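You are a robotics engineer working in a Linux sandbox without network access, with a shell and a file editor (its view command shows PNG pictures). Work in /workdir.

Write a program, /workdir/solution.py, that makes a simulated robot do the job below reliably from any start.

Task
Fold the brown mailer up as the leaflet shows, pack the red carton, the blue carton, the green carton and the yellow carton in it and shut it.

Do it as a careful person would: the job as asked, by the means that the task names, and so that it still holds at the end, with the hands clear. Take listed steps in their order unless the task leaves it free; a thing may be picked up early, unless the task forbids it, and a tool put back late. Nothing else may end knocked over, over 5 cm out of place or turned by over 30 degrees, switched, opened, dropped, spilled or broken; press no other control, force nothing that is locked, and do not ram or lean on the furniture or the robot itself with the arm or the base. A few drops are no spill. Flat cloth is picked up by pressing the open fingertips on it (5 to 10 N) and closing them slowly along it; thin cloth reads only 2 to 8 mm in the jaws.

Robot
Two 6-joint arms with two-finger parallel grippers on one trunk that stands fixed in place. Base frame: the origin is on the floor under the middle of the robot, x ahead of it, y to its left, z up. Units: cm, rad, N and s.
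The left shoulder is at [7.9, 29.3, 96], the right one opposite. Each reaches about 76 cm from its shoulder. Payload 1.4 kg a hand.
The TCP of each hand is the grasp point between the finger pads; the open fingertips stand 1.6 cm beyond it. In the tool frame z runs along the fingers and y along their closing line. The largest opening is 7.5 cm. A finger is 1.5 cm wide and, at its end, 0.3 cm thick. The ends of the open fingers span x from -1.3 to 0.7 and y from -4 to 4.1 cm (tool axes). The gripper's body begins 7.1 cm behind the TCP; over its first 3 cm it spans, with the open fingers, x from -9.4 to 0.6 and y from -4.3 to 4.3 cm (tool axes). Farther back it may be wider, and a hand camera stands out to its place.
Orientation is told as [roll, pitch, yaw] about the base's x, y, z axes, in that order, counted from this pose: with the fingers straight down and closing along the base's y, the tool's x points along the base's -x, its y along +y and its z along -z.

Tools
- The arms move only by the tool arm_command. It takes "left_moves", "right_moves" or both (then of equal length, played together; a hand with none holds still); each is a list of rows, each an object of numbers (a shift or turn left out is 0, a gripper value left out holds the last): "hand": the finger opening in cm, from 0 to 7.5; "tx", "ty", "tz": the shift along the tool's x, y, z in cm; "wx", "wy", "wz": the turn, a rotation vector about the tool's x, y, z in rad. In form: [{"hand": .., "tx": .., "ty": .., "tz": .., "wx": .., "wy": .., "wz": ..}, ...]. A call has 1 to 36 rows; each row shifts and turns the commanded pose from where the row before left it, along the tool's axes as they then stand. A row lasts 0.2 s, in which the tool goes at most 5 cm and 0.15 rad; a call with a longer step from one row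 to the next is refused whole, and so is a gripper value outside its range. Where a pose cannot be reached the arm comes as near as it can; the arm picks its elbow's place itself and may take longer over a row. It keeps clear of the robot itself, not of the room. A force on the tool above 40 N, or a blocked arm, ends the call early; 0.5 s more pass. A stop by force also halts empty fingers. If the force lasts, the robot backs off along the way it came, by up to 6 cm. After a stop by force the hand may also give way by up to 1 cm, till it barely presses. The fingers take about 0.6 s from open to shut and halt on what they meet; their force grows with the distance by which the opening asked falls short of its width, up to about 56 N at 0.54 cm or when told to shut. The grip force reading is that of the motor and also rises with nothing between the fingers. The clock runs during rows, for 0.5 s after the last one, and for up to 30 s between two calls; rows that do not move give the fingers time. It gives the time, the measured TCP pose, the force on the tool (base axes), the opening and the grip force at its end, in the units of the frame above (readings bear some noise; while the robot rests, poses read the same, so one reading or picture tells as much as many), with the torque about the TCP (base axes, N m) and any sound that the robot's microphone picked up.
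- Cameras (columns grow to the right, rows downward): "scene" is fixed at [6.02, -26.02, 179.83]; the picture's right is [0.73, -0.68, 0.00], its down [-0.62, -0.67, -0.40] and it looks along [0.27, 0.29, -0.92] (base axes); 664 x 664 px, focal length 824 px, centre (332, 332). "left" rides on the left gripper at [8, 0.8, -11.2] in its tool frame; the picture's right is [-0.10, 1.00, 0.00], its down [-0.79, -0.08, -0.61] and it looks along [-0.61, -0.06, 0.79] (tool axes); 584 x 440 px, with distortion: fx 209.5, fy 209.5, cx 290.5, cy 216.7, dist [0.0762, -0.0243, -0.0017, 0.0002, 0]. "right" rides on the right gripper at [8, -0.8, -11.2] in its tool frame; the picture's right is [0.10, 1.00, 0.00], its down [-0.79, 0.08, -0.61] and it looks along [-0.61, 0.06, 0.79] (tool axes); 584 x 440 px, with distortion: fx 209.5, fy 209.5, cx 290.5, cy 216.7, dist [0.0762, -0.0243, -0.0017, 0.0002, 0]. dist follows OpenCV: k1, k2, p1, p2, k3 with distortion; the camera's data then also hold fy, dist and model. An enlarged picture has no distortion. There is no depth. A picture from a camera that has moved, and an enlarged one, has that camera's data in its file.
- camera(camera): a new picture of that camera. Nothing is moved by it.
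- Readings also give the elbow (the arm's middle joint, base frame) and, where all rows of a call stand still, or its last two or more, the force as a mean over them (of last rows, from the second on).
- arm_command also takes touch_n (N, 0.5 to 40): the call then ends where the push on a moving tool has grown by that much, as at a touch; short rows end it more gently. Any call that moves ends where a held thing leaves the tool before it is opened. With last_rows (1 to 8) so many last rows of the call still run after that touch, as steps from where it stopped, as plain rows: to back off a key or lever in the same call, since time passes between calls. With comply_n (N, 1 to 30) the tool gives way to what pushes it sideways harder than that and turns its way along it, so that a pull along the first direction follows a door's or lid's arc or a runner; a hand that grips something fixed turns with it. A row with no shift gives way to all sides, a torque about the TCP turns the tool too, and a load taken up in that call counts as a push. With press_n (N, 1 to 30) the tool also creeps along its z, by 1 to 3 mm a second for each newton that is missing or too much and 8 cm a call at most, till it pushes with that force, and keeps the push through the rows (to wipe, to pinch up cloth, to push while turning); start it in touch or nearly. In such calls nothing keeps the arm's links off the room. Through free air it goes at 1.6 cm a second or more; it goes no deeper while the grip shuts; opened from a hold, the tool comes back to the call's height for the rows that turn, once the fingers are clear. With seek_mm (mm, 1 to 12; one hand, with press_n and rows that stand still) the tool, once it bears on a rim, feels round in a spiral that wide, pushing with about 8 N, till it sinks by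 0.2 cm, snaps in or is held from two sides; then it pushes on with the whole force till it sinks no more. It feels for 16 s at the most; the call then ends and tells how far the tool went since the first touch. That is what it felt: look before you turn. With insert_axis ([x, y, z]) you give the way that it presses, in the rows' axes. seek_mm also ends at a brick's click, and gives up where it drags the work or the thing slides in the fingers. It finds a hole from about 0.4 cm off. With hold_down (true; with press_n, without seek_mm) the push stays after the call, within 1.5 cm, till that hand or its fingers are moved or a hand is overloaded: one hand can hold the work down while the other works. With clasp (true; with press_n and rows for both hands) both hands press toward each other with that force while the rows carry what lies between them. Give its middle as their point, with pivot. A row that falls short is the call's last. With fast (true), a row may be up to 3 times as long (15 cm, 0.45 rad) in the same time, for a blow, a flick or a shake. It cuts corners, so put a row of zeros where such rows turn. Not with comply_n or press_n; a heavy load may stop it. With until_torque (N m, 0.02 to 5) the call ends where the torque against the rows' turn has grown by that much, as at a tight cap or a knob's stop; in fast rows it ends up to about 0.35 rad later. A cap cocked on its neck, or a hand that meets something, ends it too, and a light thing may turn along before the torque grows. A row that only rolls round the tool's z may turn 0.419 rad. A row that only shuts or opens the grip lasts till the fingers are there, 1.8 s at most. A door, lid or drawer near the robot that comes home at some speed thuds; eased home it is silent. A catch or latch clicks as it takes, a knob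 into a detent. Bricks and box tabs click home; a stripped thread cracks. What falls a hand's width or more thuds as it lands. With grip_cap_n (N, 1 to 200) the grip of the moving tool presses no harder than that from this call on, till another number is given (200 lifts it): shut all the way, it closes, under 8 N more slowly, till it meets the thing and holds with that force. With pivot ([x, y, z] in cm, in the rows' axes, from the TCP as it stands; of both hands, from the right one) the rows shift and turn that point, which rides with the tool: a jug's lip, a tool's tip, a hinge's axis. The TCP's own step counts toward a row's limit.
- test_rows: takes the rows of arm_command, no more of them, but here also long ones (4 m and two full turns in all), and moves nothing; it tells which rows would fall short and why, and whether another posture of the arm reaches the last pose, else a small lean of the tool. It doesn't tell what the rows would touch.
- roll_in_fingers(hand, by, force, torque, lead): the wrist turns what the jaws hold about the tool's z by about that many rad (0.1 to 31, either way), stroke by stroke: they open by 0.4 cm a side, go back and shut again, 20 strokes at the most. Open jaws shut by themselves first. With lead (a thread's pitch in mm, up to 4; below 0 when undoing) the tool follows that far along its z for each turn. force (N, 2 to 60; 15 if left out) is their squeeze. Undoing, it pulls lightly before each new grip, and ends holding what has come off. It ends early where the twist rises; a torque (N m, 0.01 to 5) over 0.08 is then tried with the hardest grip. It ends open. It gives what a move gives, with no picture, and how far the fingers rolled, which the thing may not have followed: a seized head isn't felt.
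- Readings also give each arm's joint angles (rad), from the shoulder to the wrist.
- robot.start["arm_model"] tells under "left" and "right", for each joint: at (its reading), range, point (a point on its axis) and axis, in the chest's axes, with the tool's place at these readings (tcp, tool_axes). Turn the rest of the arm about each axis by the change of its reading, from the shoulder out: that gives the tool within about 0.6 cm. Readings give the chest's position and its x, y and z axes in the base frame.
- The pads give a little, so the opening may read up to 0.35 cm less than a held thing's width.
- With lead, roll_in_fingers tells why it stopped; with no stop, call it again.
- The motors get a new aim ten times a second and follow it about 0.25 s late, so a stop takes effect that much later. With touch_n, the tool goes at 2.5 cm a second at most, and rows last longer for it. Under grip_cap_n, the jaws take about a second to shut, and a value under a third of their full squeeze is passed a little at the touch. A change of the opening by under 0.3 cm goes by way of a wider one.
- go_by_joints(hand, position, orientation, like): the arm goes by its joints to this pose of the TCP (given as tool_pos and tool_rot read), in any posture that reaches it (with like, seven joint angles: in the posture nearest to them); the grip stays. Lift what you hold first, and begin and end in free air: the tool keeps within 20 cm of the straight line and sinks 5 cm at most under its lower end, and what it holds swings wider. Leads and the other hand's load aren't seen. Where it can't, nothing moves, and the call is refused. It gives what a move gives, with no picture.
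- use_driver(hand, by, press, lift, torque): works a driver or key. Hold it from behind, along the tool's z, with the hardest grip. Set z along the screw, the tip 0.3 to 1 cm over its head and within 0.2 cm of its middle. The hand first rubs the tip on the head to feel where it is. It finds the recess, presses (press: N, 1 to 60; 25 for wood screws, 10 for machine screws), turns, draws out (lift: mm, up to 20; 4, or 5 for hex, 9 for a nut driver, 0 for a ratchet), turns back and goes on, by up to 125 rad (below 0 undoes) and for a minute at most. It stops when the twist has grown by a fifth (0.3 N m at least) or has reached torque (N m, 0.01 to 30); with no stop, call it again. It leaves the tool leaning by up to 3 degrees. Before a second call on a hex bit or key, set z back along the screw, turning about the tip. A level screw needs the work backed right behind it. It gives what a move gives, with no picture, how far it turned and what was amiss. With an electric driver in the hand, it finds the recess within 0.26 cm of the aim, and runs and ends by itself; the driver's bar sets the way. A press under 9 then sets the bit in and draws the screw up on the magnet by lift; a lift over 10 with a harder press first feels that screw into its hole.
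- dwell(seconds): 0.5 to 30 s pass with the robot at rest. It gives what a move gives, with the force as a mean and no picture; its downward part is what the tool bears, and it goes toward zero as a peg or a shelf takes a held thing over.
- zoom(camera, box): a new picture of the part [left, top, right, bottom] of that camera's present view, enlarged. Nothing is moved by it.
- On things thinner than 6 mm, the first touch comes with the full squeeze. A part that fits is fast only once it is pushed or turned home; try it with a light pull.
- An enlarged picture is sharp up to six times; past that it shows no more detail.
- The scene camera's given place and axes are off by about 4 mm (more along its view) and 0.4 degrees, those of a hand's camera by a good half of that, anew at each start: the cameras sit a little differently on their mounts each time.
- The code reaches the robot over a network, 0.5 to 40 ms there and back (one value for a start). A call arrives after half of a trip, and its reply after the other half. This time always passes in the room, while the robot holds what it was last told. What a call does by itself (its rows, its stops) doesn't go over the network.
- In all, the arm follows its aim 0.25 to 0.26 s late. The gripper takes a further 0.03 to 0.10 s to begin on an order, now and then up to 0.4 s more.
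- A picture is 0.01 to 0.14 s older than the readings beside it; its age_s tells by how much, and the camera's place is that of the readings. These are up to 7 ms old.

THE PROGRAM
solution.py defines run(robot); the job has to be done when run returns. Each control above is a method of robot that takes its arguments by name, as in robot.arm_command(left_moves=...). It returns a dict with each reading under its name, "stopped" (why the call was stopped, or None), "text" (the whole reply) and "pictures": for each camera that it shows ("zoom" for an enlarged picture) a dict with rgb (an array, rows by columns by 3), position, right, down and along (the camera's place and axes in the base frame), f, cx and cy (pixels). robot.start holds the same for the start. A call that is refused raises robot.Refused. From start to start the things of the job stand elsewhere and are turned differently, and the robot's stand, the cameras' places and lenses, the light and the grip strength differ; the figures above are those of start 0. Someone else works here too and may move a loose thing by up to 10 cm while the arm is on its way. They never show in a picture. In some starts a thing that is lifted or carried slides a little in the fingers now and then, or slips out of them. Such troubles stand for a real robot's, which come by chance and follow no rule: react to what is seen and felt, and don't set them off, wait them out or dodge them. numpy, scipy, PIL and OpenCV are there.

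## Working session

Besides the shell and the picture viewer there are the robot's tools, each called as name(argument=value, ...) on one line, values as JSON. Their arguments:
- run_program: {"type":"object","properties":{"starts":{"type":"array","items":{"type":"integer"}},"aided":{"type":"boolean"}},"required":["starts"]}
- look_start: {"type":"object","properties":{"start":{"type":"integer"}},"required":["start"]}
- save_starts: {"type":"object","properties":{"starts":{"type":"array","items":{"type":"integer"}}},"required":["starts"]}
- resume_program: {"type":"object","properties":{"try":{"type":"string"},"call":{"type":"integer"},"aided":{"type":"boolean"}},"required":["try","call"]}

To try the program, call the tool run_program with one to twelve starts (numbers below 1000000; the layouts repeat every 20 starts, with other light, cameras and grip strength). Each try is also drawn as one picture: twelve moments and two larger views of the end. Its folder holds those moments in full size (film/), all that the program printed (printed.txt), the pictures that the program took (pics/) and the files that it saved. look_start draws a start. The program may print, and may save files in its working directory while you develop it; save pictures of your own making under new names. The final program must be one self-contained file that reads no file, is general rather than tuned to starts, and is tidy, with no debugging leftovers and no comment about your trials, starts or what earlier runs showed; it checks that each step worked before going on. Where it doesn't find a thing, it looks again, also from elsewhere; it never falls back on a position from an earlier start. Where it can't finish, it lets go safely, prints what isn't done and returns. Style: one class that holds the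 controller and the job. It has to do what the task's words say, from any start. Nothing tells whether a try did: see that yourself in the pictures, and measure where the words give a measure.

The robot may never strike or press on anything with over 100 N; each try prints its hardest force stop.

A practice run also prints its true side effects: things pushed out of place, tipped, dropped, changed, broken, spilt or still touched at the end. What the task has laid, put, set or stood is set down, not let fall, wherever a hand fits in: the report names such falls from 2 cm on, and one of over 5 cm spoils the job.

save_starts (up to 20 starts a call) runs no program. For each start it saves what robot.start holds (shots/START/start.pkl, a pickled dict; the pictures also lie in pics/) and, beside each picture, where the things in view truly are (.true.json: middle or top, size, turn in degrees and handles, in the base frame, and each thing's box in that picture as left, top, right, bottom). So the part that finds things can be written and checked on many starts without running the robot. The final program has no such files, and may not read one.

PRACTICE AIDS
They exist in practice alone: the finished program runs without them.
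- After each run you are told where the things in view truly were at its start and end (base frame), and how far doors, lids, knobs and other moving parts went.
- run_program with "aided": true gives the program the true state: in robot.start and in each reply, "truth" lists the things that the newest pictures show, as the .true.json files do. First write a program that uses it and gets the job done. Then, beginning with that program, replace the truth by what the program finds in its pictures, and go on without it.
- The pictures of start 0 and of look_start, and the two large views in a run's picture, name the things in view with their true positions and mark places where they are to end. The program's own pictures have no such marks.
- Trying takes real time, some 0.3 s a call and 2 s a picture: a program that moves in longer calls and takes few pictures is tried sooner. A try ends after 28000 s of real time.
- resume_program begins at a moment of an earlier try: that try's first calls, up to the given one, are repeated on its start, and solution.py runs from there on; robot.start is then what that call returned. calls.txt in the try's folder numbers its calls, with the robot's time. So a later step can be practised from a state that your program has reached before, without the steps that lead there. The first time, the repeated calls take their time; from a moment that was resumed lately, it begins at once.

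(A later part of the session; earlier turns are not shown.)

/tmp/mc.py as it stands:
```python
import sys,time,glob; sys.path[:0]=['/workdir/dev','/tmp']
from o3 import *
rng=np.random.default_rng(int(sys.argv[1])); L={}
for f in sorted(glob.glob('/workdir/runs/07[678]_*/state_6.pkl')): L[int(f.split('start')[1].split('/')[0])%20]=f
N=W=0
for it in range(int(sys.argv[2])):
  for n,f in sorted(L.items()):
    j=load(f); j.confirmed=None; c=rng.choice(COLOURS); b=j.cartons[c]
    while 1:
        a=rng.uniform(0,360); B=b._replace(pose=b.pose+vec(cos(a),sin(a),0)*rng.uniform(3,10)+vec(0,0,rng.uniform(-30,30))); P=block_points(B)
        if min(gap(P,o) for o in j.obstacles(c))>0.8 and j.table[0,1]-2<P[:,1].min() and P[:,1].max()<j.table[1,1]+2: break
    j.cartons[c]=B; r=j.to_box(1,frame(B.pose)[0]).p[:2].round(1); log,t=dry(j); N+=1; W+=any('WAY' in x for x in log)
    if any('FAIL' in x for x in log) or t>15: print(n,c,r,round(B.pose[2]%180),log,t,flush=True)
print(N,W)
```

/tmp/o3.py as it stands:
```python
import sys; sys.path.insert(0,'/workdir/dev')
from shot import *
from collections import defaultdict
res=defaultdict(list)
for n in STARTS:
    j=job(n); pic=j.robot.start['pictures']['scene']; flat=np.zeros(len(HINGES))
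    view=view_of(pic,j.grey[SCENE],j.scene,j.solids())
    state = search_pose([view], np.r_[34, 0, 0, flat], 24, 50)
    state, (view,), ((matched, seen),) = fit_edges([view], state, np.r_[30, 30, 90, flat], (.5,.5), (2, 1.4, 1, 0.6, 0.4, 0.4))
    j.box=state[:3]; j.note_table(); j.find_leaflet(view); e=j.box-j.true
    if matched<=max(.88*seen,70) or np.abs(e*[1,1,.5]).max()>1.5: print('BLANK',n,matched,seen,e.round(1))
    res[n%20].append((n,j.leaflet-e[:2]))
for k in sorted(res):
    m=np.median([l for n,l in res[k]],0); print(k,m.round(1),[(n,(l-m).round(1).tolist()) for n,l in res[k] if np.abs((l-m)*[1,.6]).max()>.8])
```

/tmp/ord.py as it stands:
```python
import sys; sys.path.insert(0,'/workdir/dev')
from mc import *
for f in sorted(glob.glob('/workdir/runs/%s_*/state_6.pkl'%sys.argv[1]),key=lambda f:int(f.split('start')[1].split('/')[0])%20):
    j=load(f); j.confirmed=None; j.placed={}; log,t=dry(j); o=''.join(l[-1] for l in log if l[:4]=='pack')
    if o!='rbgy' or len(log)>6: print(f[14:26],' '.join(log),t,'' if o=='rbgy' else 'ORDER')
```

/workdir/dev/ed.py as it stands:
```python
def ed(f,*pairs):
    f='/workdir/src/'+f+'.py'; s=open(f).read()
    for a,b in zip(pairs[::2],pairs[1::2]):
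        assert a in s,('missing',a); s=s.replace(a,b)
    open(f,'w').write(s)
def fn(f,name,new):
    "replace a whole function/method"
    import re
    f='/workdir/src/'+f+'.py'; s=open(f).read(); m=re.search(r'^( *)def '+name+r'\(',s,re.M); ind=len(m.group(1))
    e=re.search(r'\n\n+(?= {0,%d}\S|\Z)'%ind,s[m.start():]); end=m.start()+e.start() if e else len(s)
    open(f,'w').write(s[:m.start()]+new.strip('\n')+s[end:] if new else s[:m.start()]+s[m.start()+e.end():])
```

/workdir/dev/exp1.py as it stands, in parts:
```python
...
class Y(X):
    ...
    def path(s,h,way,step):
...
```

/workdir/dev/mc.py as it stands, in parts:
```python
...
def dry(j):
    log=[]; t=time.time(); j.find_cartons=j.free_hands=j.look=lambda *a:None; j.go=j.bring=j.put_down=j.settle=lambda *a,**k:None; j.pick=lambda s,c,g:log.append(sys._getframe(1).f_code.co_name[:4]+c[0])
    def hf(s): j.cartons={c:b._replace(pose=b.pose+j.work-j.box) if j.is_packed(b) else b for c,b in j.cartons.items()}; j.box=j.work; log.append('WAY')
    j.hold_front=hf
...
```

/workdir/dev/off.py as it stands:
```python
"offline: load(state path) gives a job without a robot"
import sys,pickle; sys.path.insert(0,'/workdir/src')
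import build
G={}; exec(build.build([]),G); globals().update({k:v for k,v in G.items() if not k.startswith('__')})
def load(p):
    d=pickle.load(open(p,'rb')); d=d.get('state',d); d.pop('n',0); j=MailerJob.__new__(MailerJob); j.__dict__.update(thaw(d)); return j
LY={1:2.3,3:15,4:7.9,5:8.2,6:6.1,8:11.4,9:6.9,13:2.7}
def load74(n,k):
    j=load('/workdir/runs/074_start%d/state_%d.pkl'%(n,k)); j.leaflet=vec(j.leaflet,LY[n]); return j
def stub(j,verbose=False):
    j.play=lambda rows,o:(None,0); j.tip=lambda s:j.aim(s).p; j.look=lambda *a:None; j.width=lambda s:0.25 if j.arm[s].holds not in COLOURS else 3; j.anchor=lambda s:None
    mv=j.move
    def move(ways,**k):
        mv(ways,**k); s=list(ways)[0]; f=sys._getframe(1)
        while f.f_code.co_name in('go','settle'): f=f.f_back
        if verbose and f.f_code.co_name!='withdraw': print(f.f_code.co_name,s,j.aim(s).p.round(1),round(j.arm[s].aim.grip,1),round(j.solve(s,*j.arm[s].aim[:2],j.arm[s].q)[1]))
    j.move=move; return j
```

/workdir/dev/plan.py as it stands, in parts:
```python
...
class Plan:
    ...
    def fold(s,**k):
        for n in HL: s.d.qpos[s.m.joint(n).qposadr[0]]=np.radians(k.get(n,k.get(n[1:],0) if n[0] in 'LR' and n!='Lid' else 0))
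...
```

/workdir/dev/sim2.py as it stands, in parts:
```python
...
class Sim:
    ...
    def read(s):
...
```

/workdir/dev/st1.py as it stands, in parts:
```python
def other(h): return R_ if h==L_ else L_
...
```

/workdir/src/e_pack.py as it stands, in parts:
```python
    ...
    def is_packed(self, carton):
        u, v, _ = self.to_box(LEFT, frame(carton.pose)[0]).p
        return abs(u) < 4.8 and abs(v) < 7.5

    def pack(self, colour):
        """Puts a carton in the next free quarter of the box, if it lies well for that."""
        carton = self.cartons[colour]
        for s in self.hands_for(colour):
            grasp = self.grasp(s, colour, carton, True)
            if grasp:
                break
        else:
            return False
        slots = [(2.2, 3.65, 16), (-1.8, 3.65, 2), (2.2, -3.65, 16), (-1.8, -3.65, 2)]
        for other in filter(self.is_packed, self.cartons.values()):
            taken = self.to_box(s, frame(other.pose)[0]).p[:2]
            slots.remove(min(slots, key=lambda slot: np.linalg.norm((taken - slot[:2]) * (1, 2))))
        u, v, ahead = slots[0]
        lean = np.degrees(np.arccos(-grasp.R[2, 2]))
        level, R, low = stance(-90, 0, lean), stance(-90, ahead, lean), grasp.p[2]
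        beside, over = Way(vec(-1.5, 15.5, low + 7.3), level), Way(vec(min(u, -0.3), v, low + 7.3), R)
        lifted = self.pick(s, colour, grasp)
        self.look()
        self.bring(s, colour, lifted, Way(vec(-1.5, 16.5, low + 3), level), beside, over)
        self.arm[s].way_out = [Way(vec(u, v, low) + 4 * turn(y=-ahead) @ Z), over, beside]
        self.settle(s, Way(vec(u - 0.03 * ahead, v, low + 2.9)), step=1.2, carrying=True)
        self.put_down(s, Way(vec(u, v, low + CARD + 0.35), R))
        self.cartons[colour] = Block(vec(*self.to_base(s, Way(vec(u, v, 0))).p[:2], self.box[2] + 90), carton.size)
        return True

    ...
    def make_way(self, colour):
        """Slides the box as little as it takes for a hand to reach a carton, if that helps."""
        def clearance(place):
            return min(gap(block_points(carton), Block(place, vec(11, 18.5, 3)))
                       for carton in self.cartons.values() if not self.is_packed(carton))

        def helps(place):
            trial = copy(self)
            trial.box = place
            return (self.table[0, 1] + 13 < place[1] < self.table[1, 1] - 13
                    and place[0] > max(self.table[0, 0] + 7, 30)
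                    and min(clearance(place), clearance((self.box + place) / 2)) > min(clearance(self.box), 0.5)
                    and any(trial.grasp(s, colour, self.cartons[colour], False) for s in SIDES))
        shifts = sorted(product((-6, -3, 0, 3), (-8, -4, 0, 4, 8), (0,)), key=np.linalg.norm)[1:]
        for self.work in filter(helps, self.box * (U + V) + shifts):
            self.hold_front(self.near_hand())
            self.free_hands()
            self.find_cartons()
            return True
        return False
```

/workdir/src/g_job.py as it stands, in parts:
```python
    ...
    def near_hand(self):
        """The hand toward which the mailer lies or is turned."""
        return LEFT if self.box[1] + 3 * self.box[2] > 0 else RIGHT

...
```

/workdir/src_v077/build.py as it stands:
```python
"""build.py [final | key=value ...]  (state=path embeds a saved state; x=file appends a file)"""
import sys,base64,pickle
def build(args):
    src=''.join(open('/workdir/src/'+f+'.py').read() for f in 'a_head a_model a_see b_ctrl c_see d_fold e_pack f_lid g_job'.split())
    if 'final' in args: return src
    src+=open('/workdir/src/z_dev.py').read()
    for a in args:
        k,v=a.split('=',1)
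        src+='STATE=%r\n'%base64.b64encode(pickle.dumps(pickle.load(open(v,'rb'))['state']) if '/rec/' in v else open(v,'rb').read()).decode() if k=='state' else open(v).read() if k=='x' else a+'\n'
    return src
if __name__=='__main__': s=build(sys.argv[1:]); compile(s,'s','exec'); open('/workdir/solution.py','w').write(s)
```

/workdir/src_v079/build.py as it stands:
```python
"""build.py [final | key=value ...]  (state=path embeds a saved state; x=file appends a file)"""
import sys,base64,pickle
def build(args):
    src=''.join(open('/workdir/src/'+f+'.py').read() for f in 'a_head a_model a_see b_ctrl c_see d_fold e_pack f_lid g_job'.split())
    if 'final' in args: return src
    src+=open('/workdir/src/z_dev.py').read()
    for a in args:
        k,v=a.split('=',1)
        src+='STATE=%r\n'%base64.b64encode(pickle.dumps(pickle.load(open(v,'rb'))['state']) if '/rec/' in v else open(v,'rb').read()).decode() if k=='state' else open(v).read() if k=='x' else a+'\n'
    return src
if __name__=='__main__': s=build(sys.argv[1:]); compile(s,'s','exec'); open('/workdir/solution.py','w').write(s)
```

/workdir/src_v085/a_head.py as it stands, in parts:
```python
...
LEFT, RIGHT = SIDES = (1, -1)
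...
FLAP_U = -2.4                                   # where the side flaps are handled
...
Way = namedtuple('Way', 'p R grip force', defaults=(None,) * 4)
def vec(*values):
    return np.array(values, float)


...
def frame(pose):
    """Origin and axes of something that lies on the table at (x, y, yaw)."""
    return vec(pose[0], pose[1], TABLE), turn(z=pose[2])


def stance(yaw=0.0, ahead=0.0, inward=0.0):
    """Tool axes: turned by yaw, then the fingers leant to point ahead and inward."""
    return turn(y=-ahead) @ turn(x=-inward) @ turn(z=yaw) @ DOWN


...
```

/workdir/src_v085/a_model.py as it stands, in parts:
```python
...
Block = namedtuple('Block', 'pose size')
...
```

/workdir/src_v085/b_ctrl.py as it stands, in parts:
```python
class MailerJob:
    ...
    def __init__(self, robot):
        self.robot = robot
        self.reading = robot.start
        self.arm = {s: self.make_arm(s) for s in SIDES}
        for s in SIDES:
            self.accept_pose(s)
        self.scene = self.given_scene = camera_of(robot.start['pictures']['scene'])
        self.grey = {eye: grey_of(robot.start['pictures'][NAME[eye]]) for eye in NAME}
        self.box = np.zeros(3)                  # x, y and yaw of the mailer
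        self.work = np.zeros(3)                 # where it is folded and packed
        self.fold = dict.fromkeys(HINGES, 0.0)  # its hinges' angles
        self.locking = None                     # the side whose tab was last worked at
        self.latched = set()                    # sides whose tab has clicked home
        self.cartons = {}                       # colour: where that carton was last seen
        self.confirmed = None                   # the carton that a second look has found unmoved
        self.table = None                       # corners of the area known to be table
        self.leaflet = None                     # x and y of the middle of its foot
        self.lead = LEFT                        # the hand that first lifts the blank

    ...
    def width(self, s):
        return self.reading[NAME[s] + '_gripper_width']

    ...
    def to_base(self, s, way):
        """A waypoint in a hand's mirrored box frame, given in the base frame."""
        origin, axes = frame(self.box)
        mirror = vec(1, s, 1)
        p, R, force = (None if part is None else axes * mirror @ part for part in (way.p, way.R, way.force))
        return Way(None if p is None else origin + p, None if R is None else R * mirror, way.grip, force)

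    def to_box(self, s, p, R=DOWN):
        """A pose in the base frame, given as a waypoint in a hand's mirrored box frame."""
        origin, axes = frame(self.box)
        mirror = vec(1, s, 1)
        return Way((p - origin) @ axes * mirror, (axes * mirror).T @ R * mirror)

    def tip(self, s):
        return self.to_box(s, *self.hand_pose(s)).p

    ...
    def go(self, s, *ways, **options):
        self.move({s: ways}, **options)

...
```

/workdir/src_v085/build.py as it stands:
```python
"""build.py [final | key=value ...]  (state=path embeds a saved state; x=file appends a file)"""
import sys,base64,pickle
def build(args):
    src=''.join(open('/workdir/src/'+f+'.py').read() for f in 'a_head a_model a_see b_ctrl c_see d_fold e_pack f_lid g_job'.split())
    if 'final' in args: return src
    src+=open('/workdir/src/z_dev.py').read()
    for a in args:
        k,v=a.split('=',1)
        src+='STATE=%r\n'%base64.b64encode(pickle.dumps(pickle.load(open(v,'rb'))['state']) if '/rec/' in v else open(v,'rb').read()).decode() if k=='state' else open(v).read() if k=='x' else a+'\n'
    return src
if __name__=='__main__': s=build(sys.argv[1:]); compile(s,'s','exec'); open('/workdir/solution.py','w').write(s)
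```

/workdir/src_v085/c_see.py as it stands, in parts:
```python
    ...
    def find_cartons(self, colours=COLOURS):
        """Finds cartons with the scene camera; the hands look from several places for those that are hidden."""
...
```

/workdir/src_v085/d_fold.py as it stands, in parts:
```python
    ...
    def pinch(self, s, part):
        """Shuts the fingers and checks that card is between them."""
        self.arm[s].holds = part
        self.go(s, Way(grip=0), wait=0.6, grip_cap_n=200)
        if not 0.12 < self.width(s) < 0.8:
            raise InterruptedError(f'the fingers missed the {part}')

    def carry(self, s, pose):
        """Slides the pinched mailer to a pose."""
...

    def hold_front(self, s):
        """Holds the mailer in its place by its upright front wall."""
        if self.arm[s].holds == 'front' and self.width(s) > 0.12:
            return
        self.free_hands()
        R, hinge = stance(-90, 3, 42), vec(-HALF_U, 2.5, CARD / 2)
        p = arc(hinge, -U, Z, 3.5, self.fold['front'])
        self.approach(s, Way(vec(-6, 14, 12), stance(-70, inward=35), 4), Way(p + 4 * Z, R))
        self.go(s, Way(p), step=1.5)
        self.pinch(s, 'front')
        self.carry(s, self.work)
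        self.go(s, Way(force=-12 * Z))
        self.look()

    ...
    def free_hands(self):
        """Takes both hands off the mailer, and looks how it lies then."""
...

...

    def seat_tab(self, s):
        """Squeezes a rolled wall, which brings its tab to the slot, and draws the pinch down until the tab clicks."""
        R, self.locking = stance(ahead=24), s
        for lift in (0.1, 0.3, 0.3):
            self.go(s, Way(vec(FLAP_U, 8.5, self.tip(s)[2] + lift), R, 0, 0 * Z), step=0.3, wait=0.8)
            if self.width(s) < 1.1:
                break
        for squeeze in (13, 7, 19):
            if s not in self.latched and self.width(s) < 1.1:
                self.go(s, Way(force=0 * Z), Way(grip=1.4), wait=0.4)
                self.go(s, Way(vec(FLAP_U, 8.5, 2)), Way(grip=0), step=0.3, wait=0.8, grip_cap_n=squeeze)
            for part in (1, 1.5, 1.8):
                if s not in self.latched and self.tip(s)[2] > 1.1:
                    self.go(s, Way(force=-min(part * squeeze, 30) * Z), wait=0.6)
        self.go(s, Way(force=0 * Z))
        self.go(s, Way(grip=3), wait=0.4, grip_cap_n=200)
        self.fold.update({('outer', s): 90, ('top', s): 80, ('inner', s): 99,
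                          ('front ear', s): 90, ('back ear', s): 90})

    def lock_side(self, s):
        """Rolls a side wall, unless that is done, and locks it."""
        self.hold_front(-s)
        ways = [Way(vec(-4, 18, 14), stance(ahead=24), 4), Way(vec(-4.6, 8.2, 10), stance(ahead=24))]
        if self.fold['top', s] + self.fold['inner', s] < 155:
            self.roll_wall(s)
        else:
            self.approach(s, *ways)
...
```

```bash
cd /workdir/dev && cat > /tmp/e2.py <<'EOF'
import sys; sys.path.insert(0,'/workdir/dev')
from ed import *
fn('d_fold','seat_tab','''
    def seat_tab(self, s):
        """Squeezes a rolled wall, which brings its tab to the slot, and strokes it downward until the tab clicks."""
        def squeeze(force):
            for lift in (0.1, 0.3, 0.3):
                self.go(s, Way(vec(FLAP_U, 8.5, self.tip(s)[2] + lift), stance(ahead=24), 0, 0 * Z),
                        step=0.3, wait=0.8, grip_cap_n=force)
                if self.width(s) < 1.1:
                    return True
            return False
        self.locking = s
        closed = squeeze(200)
        for force in 4 * (13, 19):
            if s in self.latched or not closed:
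                break
            self.go(s, Way(force=0 * Z), Way(grip=1.4), wait=0.4)
            self.go(s, Way(vec(FLAP_U, 8.5, 1.9)), step=0.3)
            closed = squeeze(force)
            for part in (1, 1.6):
                if closed and s not in self.latched:
                    self.go(s, Way(force=-part * force * Z), wait=0.6)
        self.go(s, Way(force=0 * Z))
        self.go(s, Way(grip=3), wait=0.4, grip_cap_n=200)
        self.fold.update({('outer', s): 90, ('top', s): 80, ('inner', s): 99,
                          ('front ear', s): 90, ('back ear', s): 90})
''')
ed('d_fold','''    def hold_front(self, s):
        """Holds the mailer in its place by its upright front wall."""''','''    def hold_front(self, s, place=None):
        """Holds the mailer by its upright front wall, at the work place or at another."""''',
'''        self.pinch(s, 'front')
        self.carry(s, self.work)
        self.go(s, Way(force=-12 * Z))''','''        self.pinch(s, 'front')
        self.carry(s, self.work if place is None else place)
        self.go(s, Way(force=-12 * Z))''')
ed('e_pack','''        for self.work in filter(helps, self.box * (U + V) + shifts):
            self.hold_front(self.near_hand())
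            self.free_hands()
            self.find_cartons()
            return True
        return False
''','''        place = next(filter(helps, self.box * (U + V) + shifts), None)
        if place is None:
            return False
        self.hold_front(self.near_hand(), place)
        self.free_hands()
        self.find_cartons()
        return True
''','''        for other in filter(self.is_packed, self.cartons.values()):
            taken = self.to_box(s, frame(other.pose)[0]).p[:2]
            slots.remove(min(slots, key=lambda slot: np.linalg.norm((taken - slot[:2]) * (1, 2))))
''','''        for other, block in self.cartons.items():
            if self.is_packed(block):
                taken = self.slots.get(other, self.to_box(LEFT, frame(block.pose)[0]).p[:2]) * (1, s)
                slots.remove(min(slots, key=lambda slot: np.linalg.norm((taken - slot[:2]) * (1, 2))))
''','''        self.cartons[colour] = Block(vec(*self.to_base(s, Way(vec(u, v, 0))).p[:2], self.box[2] + 90), carton.size)
''','''        self.slots[colour] = vec(u, s * v)
        self.cartons[colour] = Block(vec(*self.to_base(s, Way(vec(u, v, 0))).p[:2], self.box[2] + 90), carton.size)
''')
ed('b_ctrl','''        self.confirmed = None ''','''        self.slots = {}                         # colour: u and v at which that carton was packed
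        self.confirmed = None ''')
EOF
python3 /tmp/e2.py; cd /workdir; python3 src/build.py TRUTH=False GUARD=False; sed -i 's/j.placed={}/j.slots={}/' /tmp/ord.py; sed -i 's/j.confirmed=None;/j.confirmed=None; j.slots={};/' dev/mc.py; python3 /tmp/ord.py '0[78][589]'; cd dev; time python3 mc.py 1 3
```

```text
Traceback (most recent call last):
  File "/tmp/ord.py", line 4, in <module>
    j=load(f); j.confirmed=None; j.slots={}; log,t=dry(j); o=''.join(l[-1] for l in log if l[:4]=='pack')
                                                   ~~~^^^
  File "/workdir/dev/mc.py", line 8, in dry
    try: j.pack_cartons()
         ~~~~~~~~~~~~~~^^
  File "<string>", line 1861, in pack_cartons
  File "<string>", line 1861, in <genexpr>
  File "<string>", line 1800, in handle_carton
  File "<string>", line 1635, in make_way
TypeError: dry.<locals>.hf() takes 1 positional argument but 2 were given
Traceback (most recent call last):
  File "/workdir/dev/mc.py", line 21, in <module>
    j.cartons[c]=B; r=j.to_box(1,frame(B.pose)[0]).p[:2].round(1); log,t=dry(j); N+=1; W+=any('WAY' in x for x in log)
                                                                         ~~~^^^
  File "/workdir/dev/mc.py", line 8, in dry
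    try: j.pack_cartons()
         ~~~~~~~~~~~~~~^^
  File "<string>", line 1861, in pack_cartons
  File "<string>", line 1861, in <genexpr>
  File "<string>", line 1800, in handle_carton
  File "<string>", line 1635, in make_way
TypeError: dry.<locals>.hf() takes 1 positional argument but 2 were given

real	0m1.293s
user	0m1.445s
sys	0m0.044s
```

```bash
cd /workdir && python3 - <<'EOF'
s=open('dev/mc.py').read()
s=s.replace("def hf(s): j.cartons={c:b._replace(pose=b.pose+j.work-j.box) if j.is_packed(b) else b for c,b in j.cartons.items()}; j.box=j.work; log.append('WAY')","def hf(s,w): j.cartons={c:b._replace(pose=b.pose+w-j.box) if j.is_packed(b) else b for c,b in j.cartons.items()}; log.append('WAY%d,%d'%tuple((w-j.box)[:2].round())); j.box=w")
open('dev/mc.py','w').write(s)
EOF
python3 /tmp/ord.py '0[78][589]'; cd dev; time python3 mc.py 1 3
```

```text
079_start40/ shifr packr WAY-3,0 shifb packb packg packy 2 
079_start20/ shifr packr WAY-3,0 shifb packb packg packy 2 
085_start40/ shifr packr WAY-3,0 shifb packb packg packy 2 
078_start32/ packr WAY-3,0 shifb packb packg shify packy 1 
079_start33/ WAY-3,0 shifr packr packb shifg packg packy 1 
078_start33/ WAY-3,0 shifr packr packb shifg packg packy 1 
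079_start53/ WAY-3,0 shifr packr packb shifg packg packy 1 
60 7
real	0m38.239s
user	0m38.355s
sys	0m0.052s
```

run_program(starts=[160,172,173,161,162,163,165,166,167,168,170,174], aided=true)

```text
start 160: the program ran to its end; ended at 1052 s after 718 calls; force stops 0; side effects: none; picture: runs/086_start160/film.png
truly, at the start (base frame, cm): brown mailer middle [23.4, 1.6, 74.1], turned -111.0 degrees; red carton middle [45.8, 15.9, 75.0], turned -175.0 degrees; brown mailer inside top [23.8, 1.4, 74.3], turned -111.0 degrees; blue carton middle [39.7, -17.5, 75.0], turned -94.0 degrees; green carton middle [49.7, 22.9, 75.0], turned 155.0 degrees; yellow carton middle [50.1, -17.6, 75.0], turned -53.0 degrees; brown mailer right lid wing middle [34.6, -13.1, 74.1], turned to 0.0 degrees (shut 90.0, open 0.0); brown mailer right back ear middle [26.8, -11.2, 74.1], turned to 0.0 degrees (shut 90.0, open 0.0); brown mailer back wall middle [30.8, -1.3, 74.1], turned to -0.0 degrees (shut 90.0, open 0.0); brown mailer lid middle [38.0, -4.1, 74.1], turned to -0.0 degrees (shut 90.0, open 0.0); brown mailer left wall top middle [28.7, 15.3, 74.1], turned to -0.0 degrees (shut 90.0, open 0.0); brown mailer left outer wall middle [27.6, 12.4, 74.1], turned to -0.0 degrees (shut 90.0, open 0.0); brown mailer left inner wall middle [29.8, 18.1, 74.1], turned to -0.0 degrees (shut 90.0, open 0.0); brown mailer right outer wall middle [19.2, -9.2, 74.1], turned to -0.0 degrees (shut 90.0, open 0.0); brown mailer tuck flap middle [44.9, -6.8, 74.1], turned to -0.0 degrees (shut 90.0, open 0.0); brown mailer left back ear middle [34.5, 8.8, 74.1], turned to 0.0 degrees (shut 90.0, open 0.0)
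truly, at the end (base frame, cm): brown mailer middle [33.2, 0.7, 74.1], turned -90.0 degrees; brown mailer inside top [33.6, 0.7, 74.3], turned -90.0 degrees; blue carton middle [36.1, -3.3, 75.3], turned 89.0 degrees; yellow carton middle [31.5, -3.0, 75.3], turned -88.0 degrees; brown mailer right wall top middle [33.3, -7.8, 79.7], turned to 81.4 degrees (shut 90.0, open 0.0); brown mailer left wall top middle [33.2, 9.2, 79.7], turned to 81.0 degrees (shut 90.0, open 0.0); brown mailer right outer wall middle [33.3, -8.2, 76.9], turned to 89.5 degrees (shut 90.0, open 0.0); brown mailer left outer wall middle [33.2, 9.5, 76.9], turned to 89.6 degrees (shut 90.0, open 0.0); brown mailer right front ear middle [30.2, -7.8, 76.9], turned to 89.4 degrees (shut 90.0, open 0.0); brown mailer right inner wall middle [33.3, -7.5, 77.1], turned to 97.8 degrees (shut 90.0, open 0.0); brown mailer left inner wall middle [33.2, 8.8, 77.1], turned to 98.1 degrees (shut 90.0, open 0.0); brown mailer right back ear middle [36.2, -7.8, 76.7], turned to 89.5 degrees (shut 90.0, open 0.0); brown mailer left back ear middle [36.0, 9.2, 76.7], turned to 89.5 degrees (shut 90.0, open 0.0); brown mailer left front ear middle [30.1, 9.2, 76.9], turned to 89.4 degrees (shut 90.0, open 0.0); brown mailer right lid wing middle [33.4, -6.8, 77.4], turned to 95.7 degrees (shut 90.0, open 0.0); brown mailer left lid wing middle [33.3, 8.3, 77.4], turned to 92.7 degrees (shut 90.0, open 0.0)
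truly, parts that move: brown mailer right lid wing turns from 90 (shut) to 0 (open) degrees: 0 at the start, 0 to 166.4 on the way, 95.7 at the end; brown mailer right back ear turns from 90 (shut) to 0 (open) degrees: 0 at the start, -18.6 to 155.5 on the way, 89.5 at the end; brown mailer back wall turns from 90 (shut) to 0 (open) degrees: -0 at the start, -0 to 150.8 on the way, 91.4 at the end; brown mailer lid turns from 90 (shut) to 0 (open) degrees: -0 at the start, -1.7 to 91.3 on the way, 91.3 at the end; brown mailer left wall top turns from 90 (shut) to 0 (open) degrees: -0 at the start, -0.9 to 98.9 on the way, 81 at the end; brown mailer left outer wall turns from 90 (shut) to 0 (open) degrees: -0 at the start, -0.5 to 90.5 on the way, 89.6 at the end; brown mailer left inner wall turns from 90 (shut) to 0 (open) degrees: -0 at the start, -0 to 110.3 on the way, 98.1 at the end; brown mailer right outer wall turns from 90 (shut) to 0 (open) degrees: -0 at the start, -0 to 90.5 on the way, 89.5 at the end

start 172: the program ran to its end; ended at 1049 s after 684 calls; force stops 0; side effects: none; picture: runs/086_start172/film.png
truly, at the start (base frame, cm): brown mailer middle [27.7, 10.7, 74.1], turned -103.0 degrees; red carton middle [42.8, 28.2, 75.0], turned 33.0 degrees; brown mailer inside top [28.1, 10.6, 74.3], turned -103.0 degrees; blue carton middle [36.8, -13.5, 75.0], turned -172.0 degrees; green carton middle [55.4, 18.9, 75.0], turned 92.0 degrees; yellow carton middle [51.9, -12.0, 75.0], turned 164.0 degrees; brown mailer left wall top middle [31.1, 25.0, 74.1], turned to -0.0 degrees (shut 90.0, open 0.0); brown mailer left inner wall middle [31.8, 27.9, 74.1], turned to -0.0 degrees (shut 90.0, open 0.0); brown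 mailer left outer wall middle [30.4, 22.0, 74.1], turned to -0.0 degrees (shut 90.0, open 0.0); brown mailer left front ear middle [22.6, 22.9, 74.1], turned to -0.0 degrees (shut 90.0, open 0.0); brown mailer left back ear middle [37.7, 19.3, 74.1], turned to 0.0 degrees (shut 90.0, open 0.0); brown mailer front wall middle [20.1, 12.5, 74.1], turned to 0.0 degrees (shut 90.0, open 0.0); brown mailer left lid wing middle [45.2, 16.5, 74.1], turned to 0.0 degrees (shut 90.0, open 0.0); brown mailer back wall middle [35.4, 8.8, 74.1], turned to -0.0 degrees (shut 90.0, open 0.0); brown mailer lid middle [42.9, 7.1, 74.1], turned to -0.0 degrees (shut 90.0, open 0.0); brown mailer right outer wall middle [25.1, -0.6, 74.1], turned to -0.0 degrees (shut 90.0, open 0.0)
truly, at the end (base frame, cm): brown mailer middle [37.2, 2.4, 74.1], turned -89.0 degrees; red carton middle [40.3, 5.8, 75.3], turned -91.0 degrees; brown mailer inside top [37.6, 2.4, 74.3], turned -89.0 degrees; blue carton middle [35.6, 6.0, 75.3], turned 92.0 degrees; green carton middle [40.5, -1.4, 75.3], turned 91.0 degrees; yellow carton middle [35.9, -1.2, 75.3], turned -85.0 degrees; brown mailer right wall top middle [37.3, -6.1, 79.7], turned to 81.2 degrees (shut 90.0, open 0.0); brown mailer left wall top middle [37.1, 10.9, 79.7], turned to 80.6 degrees (shut 90.0, open 0.0); brown mailer right outer wall middle [37.3, -6.5, 76.9], turned to 89.5 degrees (shut 90.0, open 0.0); brown mailer left outer wall middle [37.1, 11.2, 76.9], turned to 89.6 degrees (shut 90.0, open 0.0); brown mailer right front ear middle [34.2, -6.2, 76.9], turned to 89.4 degrees (shut 90.0, open 0.0); brown mailer right inner wall middle [37.3, -5.8, 77.1], turned to 98.0 degrees (shut 90.0, open 0.0); brown mailer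 right back ear middle [40.1, -6.1, 76.7], turned to 89.5 degrees (shut 90.0, open 0.0); brown mailer right lid wing middle [37.3, -5.2, 77.4], turned to 94.3 degrees (shut 90.0, open 0.0); brown mailer left inner wall middle [37.1, 10.5, 77.1], turned to 98.5 degrees (shut 90.0, open 0.0); brown mailer left front ear middle [34.0, 10.8, 76.9], turned to 89.4 degrees (shut 90.0, open 0.0)
truly, parts that move: brown mailer left wall top turns from 90 (shut) to 0 (open) degrees: -0 at the start, -0.6 to 98.9 on the way, 80.6 at the end; brown mailer left inner wall turns from 90 (shut) to 0 (open) degrees: -0 at the start, -0 to 110.4 on the way, 98.5 at the end; brown mailer left outer wall turns from 90 (shut) to 0 (open) degrees: -0 at the start, -0.1 to 90.5 on the way, 89.6 at the end; brown mailer left front ear turns from 90 (shut) to 0 (open) degrees: -0 at the start, -33.7 to 148.5 on the way, 89.4 at the end; brown mailer left back ear turns from 90 (shut) to 0 (open) degrees: 0 at the start, -15.5 to 141.6 on the way, 89.5 at the end; brown mailer front wall turns from 90 (shut) to 0 (open) degrees: 0 at the start, 0 to 150.1 on the way, 86.5 at the end; brown mailer left lid wing turns from 90 (shut) to 0 (open) degrees: 0 at the start, 0 to 160.9 on the way, 92.2 at the end; brown mailer back wall turns from 90 (shut) to 0 (open) degrees: -0 at the start, -0 to 149.5 on the way, 91.4 at the end

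start 173: the program ran to its end; ended at 998 s after 692 calls; force stops 0; side effects: none; picture: runs/086_start173/film.png
truly, at the start (base frame, cm): brown mailer middle [29.3, 9.2, 74.1], turned -120.0 degrees; red carton middle [45.3, 19.9, 75.0], turned -70.0 degrees; brown mailer inside top [29.7, 9.0, 74.3], turned -120.0 degrees; blue carton middle [40.2, -19.1, 75.0], turned 75.0 degrees; green carton middle [51.7, 22.2, 75.0], turned -101.0 degrees; yellow carton middle [48.0, -14.7, 75.0], turned 172.0 degrees; brown mailer right lid wing middle [38.2, -7.0, 74.1], turned to 0.0 degrees (shut 90.0, open 0.0); brown mailer right back ear middle [30.8, -3.9, 74.1], turned to 0.0 degrees (shut 90.0, open 0.0); brown mailer right wall top middle [22.1, -3.5, 74.1], turned to -0.0 degrees (shut 90.0, open 0.0); brown mailer right inner wall middle [20.6, -6.1, 74.1], turned to -0.0 degrees (shut 90.0, open 0.0); brown mailer right outer wall middle [23.6, -0.8, 74.1], turned to -0.0 degrees (shut 90.0, open 0.0); brown mailer lid middle [42.9, 1.5, 74.1], turned to -0.0 degrees (shut 90.0, open 0.0); brown mailer back wall middle [36.2, 5.3, 74.1], turned to -0.0 degrees (shut 90.0, open 0.0); brown mailer left outer wall middle [35.1, 19.3, 74.1], turned to -0.0 degrees (shut 90.0, open 0.0); brown mailer front wall middle [22.5, 13.1, 74.1], turned to 0.0 degrees (shut 90.0, open 0.0); brown mailer left front ear middle [27.9, 22.4, 74.1], turned to -0.0 degrees (shut 90.0, open 0.0)
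truly, at the end (base frame, cm): brown mailer middle [33.9, 8.0, 74.1], turned -88.0 degrees; red carton middle [37.0, 11.6, 75.3], turned 92.0 degrees; brown mailer inside top [34.3, 8.0, 74.3], turned -88.0 degrees; blue carton middle [37.3, 4.4, 75.3], turned 91.0 degrees; yellow carton middle [32.3, 4.6, 75.3], turned -88.0 degrees; brown mailer right wall top middle [34.1, -0.6, 79.7], turned to 82.2 degrees (shut 90.0, open 0.0); brown mailer left wall top middle [33.6, 16.5, 79.7], turned to 81.8 degrees (shut 90.0, open 0.0); brown mailer right outer wall middle [34.1, -0.9, 76.9], turned to 89.5 degrees (shut 90.0, open 0.0); brown mailer left outer wall middle [33.6, 16.8, 76.9], turned to 89.5 degrees (shut 90.0, open 0.0); brown mailer right front ear middle [31.0, -0.6, 76.9], turned to 89.4 degrees (shut 90.0, open 0.0); brown mailer right inner wall middle [34.1, -0.2, 77.1], turned to 97.0 degrees (shut 90.0, open 0.0); brown mailer right back ear middle [37.0, -0.5, 76.7], turned to 89.5 degrees (shut 90.0, open 0.0); brown mailer right lid wing middle [34.1, 0.4, 77.4], turned to 94.7 degrees (shut 90.0, open 0.0); brown mailer left inner wall middle [33.6, 16.1, 77.1], turned to 97.4 degrees (shut 90.0, open 0.0); brown mailer left back ear middle [36.5, 16.6, 76.7], turned to 89.5 degrees (shut 90.0, open 0.0); brown mailer left front ear middle [30.5, 16.4, 76.9], turned to 89.4 degrees (shut 90.0, open 0.0)
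truly, parts that move: brown mailer right lid wing turns from 90 (shut) to 0 (open) degrees: 0 at the start, 0 to 164.7 on the way, 94.7 at the end; brown mailer right back ear turns from 90 (shut) to 0 (open) degrees: 0 at the start, -19 to 145.4 on the way, 89.5 at the end; brown mailer right wall top turns from 90 (shut) to 0 (open) degrees: -0 at the start, -0.8 to 98.2 on the way, 82.2 at the end; brown mailer right inner wall turns from 90 (shut) to 0 (open) degrees: -0 at the start, -0 to 110.4 on the way, 97 at the end; brown mailer right outer wall turns from 90 (shut) to 0 (open) degrees: -0 at the start, -0.3 to 90.5 on the way, 89.5 at the end; brown mailer lid turns from 90 (shut) to 0 (open) degrees: -0 at the start, -2 to 91.3 on the way, 91.3 at the end; brown mailer back wall turns from 90 (shut) to 0 (open) degrees: -0 at the start, -0.1 to 151.2 on the way, 91.4 at the end; brown mailer left outer wall turns from 90 (shut) to 0 (open) degrees: -0 at the start, -0.1 to 90.5 on the way, 89.5 at the end

start 161: the program ran to its end; ended at 989 s after 667 calls; force stops 0; side effects: none; picture: runs/086_start161/film.png
truly, at the start (base frame, cm): brown mailer middle [37.9, 5.3, 74.1], turned -81.0 degrees; red carton middle [59.8, 25.9, 75.0], turned -102.0 degrees; brown mailer inside top [38.3, 5.3, 74.3], turned -81.0 degrees; blue carton middle [51.1, -10.8, 75.0], turned -111.0 degrees; green carton middle [66.2, 14.7, 75.0], turned -64.0 degrees; yellow carton middle [58.8, -12.0, 75.0], turned 82.0 degrees; brown mailer left front ear middle [28.4, 14.6, 74.1], turned to -0.0 degrees (shut 90.0, open 0.0); brown mailer left wall top middle [35.4, 19.8, 74.1], turned to -0.0 degrees (shut 90.0, open 0.0); brown mailer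 left inner wall middle [35.0, 22.7, 74.1], turned to -0.0 degrees (shut 90.0, open 0.0); brown mailer left outer wall middle [36.0, 16.7, 74.1], turned to -0.0 degrees (shut 90.0, open 0.0); brown mailer right front ear middle [32.0, -6.6, 74.1], turned to -0.0 degrees (shut 90.0, open 0.0); brown mailer front wall middle [30.1, 4.0, 74.1], turned to 0.0 degrees (shut 90.0, open 0.0); brown mailer left back ear middle [43.8, 17.1, 74.1], turned to 0.0 degrees (shut 90.0, open 0.0); brown mailer right wall top middle [40.3, -9.2, 74.1], turned to -0.0 degrees (shut 90.0, open 0.0); brown mailer right outer wall middle [39.8, -6.2, 74.1], turned to -0.0 degrees (shut 90.0, open 0.0); brown mailer right inner wall middle [40.8, -12.2, 74.1], turned to -0.0 degrees (shut 90.0, open 0.0)
truly, at the end (base frame, cm): brown mailer middle [37.6, 2.4, 74.1], turned -88.0 degrees; brown mailer inside top [38.0, 2.4, 74.3], turned -88.0 degrees; blue carton middle [41.0, -0.7, 75.3], turned 92.0 degrees; green carton middle [36.0, 6.1, 75.3], turned -90.0 degrees; yellow carton middle [36.4, -1.2, 75.3], turned 95.0 degrees; brown mailer right wall top middle [37.8, -6.1, 79.7], turned to 82.1 degrees (shut 90.0, open 0.0); brown mailer left wall top middle [37.3, 10.9, 79.7], turned to 80.0 degrees (shut 90.0, open 0.0); brown mailer right outer wall middle [37.9, -6.4, 76.9], turned to 89.5 degrees (shut 90.0, open 0.0); brown mailer right front ear middle [34.8, -6.2, 76.9], turned to 89.4 degrees (shut 90.0, open 0.0); brown mailer left outer wall middle [37.3, 11.3, 76.9], turned to 89.6 degrees (shut 90.0, open 0.0); brown mailer right inner wall middle [37.8, -5.7, 77.1], turned to 97.1 degrees (shut 90.0, open 0.0); brown mailer right lid wing middle [37.9, -5.2, 77.4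], turned to 92.1 degrees (shut 90.0, open 0.0); brown mailer right back ear middle [40.7, -6.0, 76.7], turned to 89.5 degrees (shut 90.0, open 0.0); brown mailer left inner wall middle [37.3, 10.6, 77.1], turned to 99.1 degrees (shut 90.0, open 0.0); brown mailer left back ear middle [40.1, 11.0, 76.7], turned to 89.5 degrees (shut 90.0, open 0.0); brown mailer left front ear middle [34.2, 10.8, 76.9], turned to 89.4 degrees (shut 90.0, open 0.0)
truly, parts that move: brown mailer left front ear turns from 90 (shut) to 0 (open) degrees: -0 at the start, -28.5 to 143.9 on the way, 89.4 at the end; brown mailer left wall top turns from 90 (shut) to 0 (open) degrees: -0 at the start, -0 to 98.5 on the way, 80 at the end; brown mailer left inner wall turns from 90 (shut) to 0 (open) degrees: -0 at the start, -0 to 111.3 on the way, 99.1 at the end; brown mailer left outer wall turns from 90 (shut) to 0 (open) degrees: -0 at the start, -0 to 90.5 on the way, 89.6 at the end; brown mailer right front ear turns from 90 (shut) to 0 (open) degrees: -0 at the start, -28.5 to 144.7 on the way, 89.4 at the end; brown mailer front wall turns from 90 (shut) to 0 (open) degrees: 0 at the start, 0 to 148.8 on the way, 86.3 at the end; brown mailer left back ear turns from 90 (shut) to 0 (open) degrees: 0 at the start, -7.6 to 140.4 on the way, 89.5 at the end; brown mailer right wall top turns from 90 (shut) to 0 (open) degrees: -0 at the start, -0.9 to 98.5 on the way, 82.1 at the end

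start 162: the program ran to its end; ended at 1005 s after 672 calls; force stops 0; side effects: none; picture: runs/086_start162/film.png
truly, at the start (base frame, cm): brown mailer middle [39.9, 1.2, 74.1], turned -101.0 degrees; red carton middle [65.7, 11.1, 75.0], turned -68.0 degrees; brown mailer inside top [40.3, 1.2, 74.3], turned -101.0 degrees; blue carton middle [55.6, -19.8, 75.0], turned -169.0 degrees; green carton middle [53.4, 17.8, 75.0], turned 142.0 degrees; yellow carton middle [64.8, -20.6, 75.0], turned -136.0 degrees; brown mailer left front ear middle [34.3, 13.2, 74.1], turned to -0.0 degrees (shut 90.0, open 0.0); brown mailer front wall middle [32.2, 2.7, 74.1], turned to 0.0 degrees (shut 90.0, open 0.0); brown mailer left outer wall middle [42.1, 12.6, 74.1], turned to -0.0 degrees (shut 90.0, open 0.0); brown mailer left wall top middle [42.6, 15.7, 74.1], turned to -0.0 degrees (shut 90.0, open 0.0); brown mailer left inner wall middle [43.2, 18.6, 74.1], turned to -0.0 degrees (shut 90.0, open 0.0); brown mailer left back ear middle [49.5, 10.4, 74.1], turned to 0.0 degrees (shut 90.0, open 0.0); brown mailer right front ear middle [30.3, -7.9, 74.1], turned to -0.0 degrees (shut 90.0, open 0.0); brown mailer back wall middle [47.7, -0.2, 74.1], turned to -0.0 degrees (shut 90.0, open 0.0); brown mailer right outer wall middle [37.8, -10.2, 74.1], turned to -0.0 degrees (shut 90.0, open 0.0); brown mailer right wall top middle [37.2, -13.2, 74.1], turned to -0.0 degrees (shut 90.0, open 0.0)
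truly, at the end (base frame, cm): brown mailer middle [37.9, -0.1, 74.1], turned -87.0 degrees; red carton middle [41.0, 3.4, 75.3], turned -87.0 degrees; brown mailer inside top [38.3, -0.1, 74.3], turned -87.0 degrees; blue carton middle [41.4, -3.3, 75.3], turned -87.0 degrees; green carton middle [36.3, 3.6, 75.3], turned 94.0 degrees; yellow carton middle [36.9, -3.9, 75.3], turned -86.0 degrees; brown mailer right wall top middle [38.4, -8.6, 79.7], turned to 79.9 degrees (shut 90.0, open 0.0); brown mailer left wall top middle [37.4, 8.4, 79.7], turned to 81.5 degrees (shut 90.0, open 0.0); brown mailer right outer wall middle [38.4, -8.9, 76.9], turned to 89.6 degrees (shut 90.0, open 0.0); brown mailer left outer wall middle [37.4, 8.7, 76.9], turned to 89.5 degrees (shut 90.0, open 0.0); brown mailer right front ear middle [35.3, -8.8, 76.9], turned to 89.4 degrees (shut 90.0, open 0.0); brown mailer right inner wall middle [38.4, -8.2, 77.1], turned to 99.2 degrees (shut 90.0, open 0.0); brown mailer left back ear middle [40.3, 8.6, 76.7], turned to 89.5 degrees (shut 90.0, open 0.0); brown mailer right lid wing middle [38.4, -7.7, 77.4], turned to 92.3 degrees (shut 90.0, open 0.0); brown mailer left inner wall middle [37.5, 8.0, 77.1], turned to 97.7 degrees (shut 90.0, open 0.0); brown mailer right back ear middle [41.2, -8.4, 76.7], turned to 89.5 degrees (shut 90.0, open 0.0)
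truly, parts that move: brown mailer left front ear turns from 90 (shut) to 0 (open) degrees: -0 at the start, -38 to 145.2 on the way, 89.4 at the end; brown mailer front wall turns from 90 (shut) to 0 (open) degrees: 0 at the start, 0 to 151.3 on the way, 86.8 at the end; brown mailer left outer wall turns from 90 (shut) to 0 (open) degrees: -0 at the start, -0.1 to 90.5 on the way, 89.5 at the end; brown mailer left wall top turns from 90 (shut) to 0 (open) degrees: -0 at the start, -0.7 to 98.3 on the way, 81.5 at the end; brown mailer left inner wall turns from 90 (shut) to 0 (open) degrees: -0 at the start, -0.1 to 110.6 on the way, 97.7 at the end; brown mailer left back ear turns from 90 (shut) to 0 (open) degrees: 0 at the start, -56.9 to 141.1 on the way, 89.5 at the end; brown mailer right front ear turns from 90 (shut) to 0 (open) degrees: -0 at the start, -38 to 145.4 on the way, 89.4 at the end; brown mailer back wall turns from 90 (shut) to 0 (open) degrees: -0 at the start, -0 to 156.5 on the way, 91.4 at the end

start 163: the program ran to its end; ended at 999 s after 659 calls; force stops 0; side effects: none; picture: runs/086_start163/film.png
truly, at the start (base frame, cm): brown mailer middle [33.4, 13.6, 74.1], turned -90.0 degrees; red carton middle [42.4, 36.0, 75.0], turned 20.0 degrees; brown mailer inside top [33.8, 13.6, 74.3], turned -90.0 degrees; blue carton middle [49.9, -8.8, 75.0], turned -11.0 degrees; green carton middle [50.6, 34.1, 75.0], turned 70.0 degrees; yellow carton middle [55.6, -0.5, 75.0], turned 110.0 degrees; brown mailer left outer wall middle [33.3, 25.2, 74.1], turned to -0.0 degrees (shut 90.0, open 0.0); brown mailer left wall top middle [33.3, 28.3, 74.1], turned to -0.0 degrees (shut 90.0, open 0.0); brown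 mailer left front ear middle [25.6, 24.3, 74.1], turned to -0.0 degrees (shut 90.0, open 0.0); brown mailer left inner wall middle [33.3, 31.3, 74.1], turned to -0.0 degrees (shut 90.0, open 0.0); brown mailer left back ear middle [41.1, 24.4, 74.1], turned to 0.0 degrees (shut 90.0, open 0.0); brown mailer front wall middle [25.5, 13.6, 74.1], turned to 0.0 degrees (shut 90.0, open 0.0); brown mailer back wall middle [41.3, 13.6, 74.1], turned to -0.0 degrees (shut 90.0, open 0.0); brown mailer left lid wing middle [49.0, 23.4, 74.1], turned to 0.0 degrees (shut 90.0, open 0.0); brown mailer lid middle [49.0, 13.7, 74.1], turned to -0.0 degrees (shut 90.0, open 0.0); brown mailer right front ear middle [25.7, 2.8, 74.1], turned to -0.0 degrees (shut 90.0, open 0.0)
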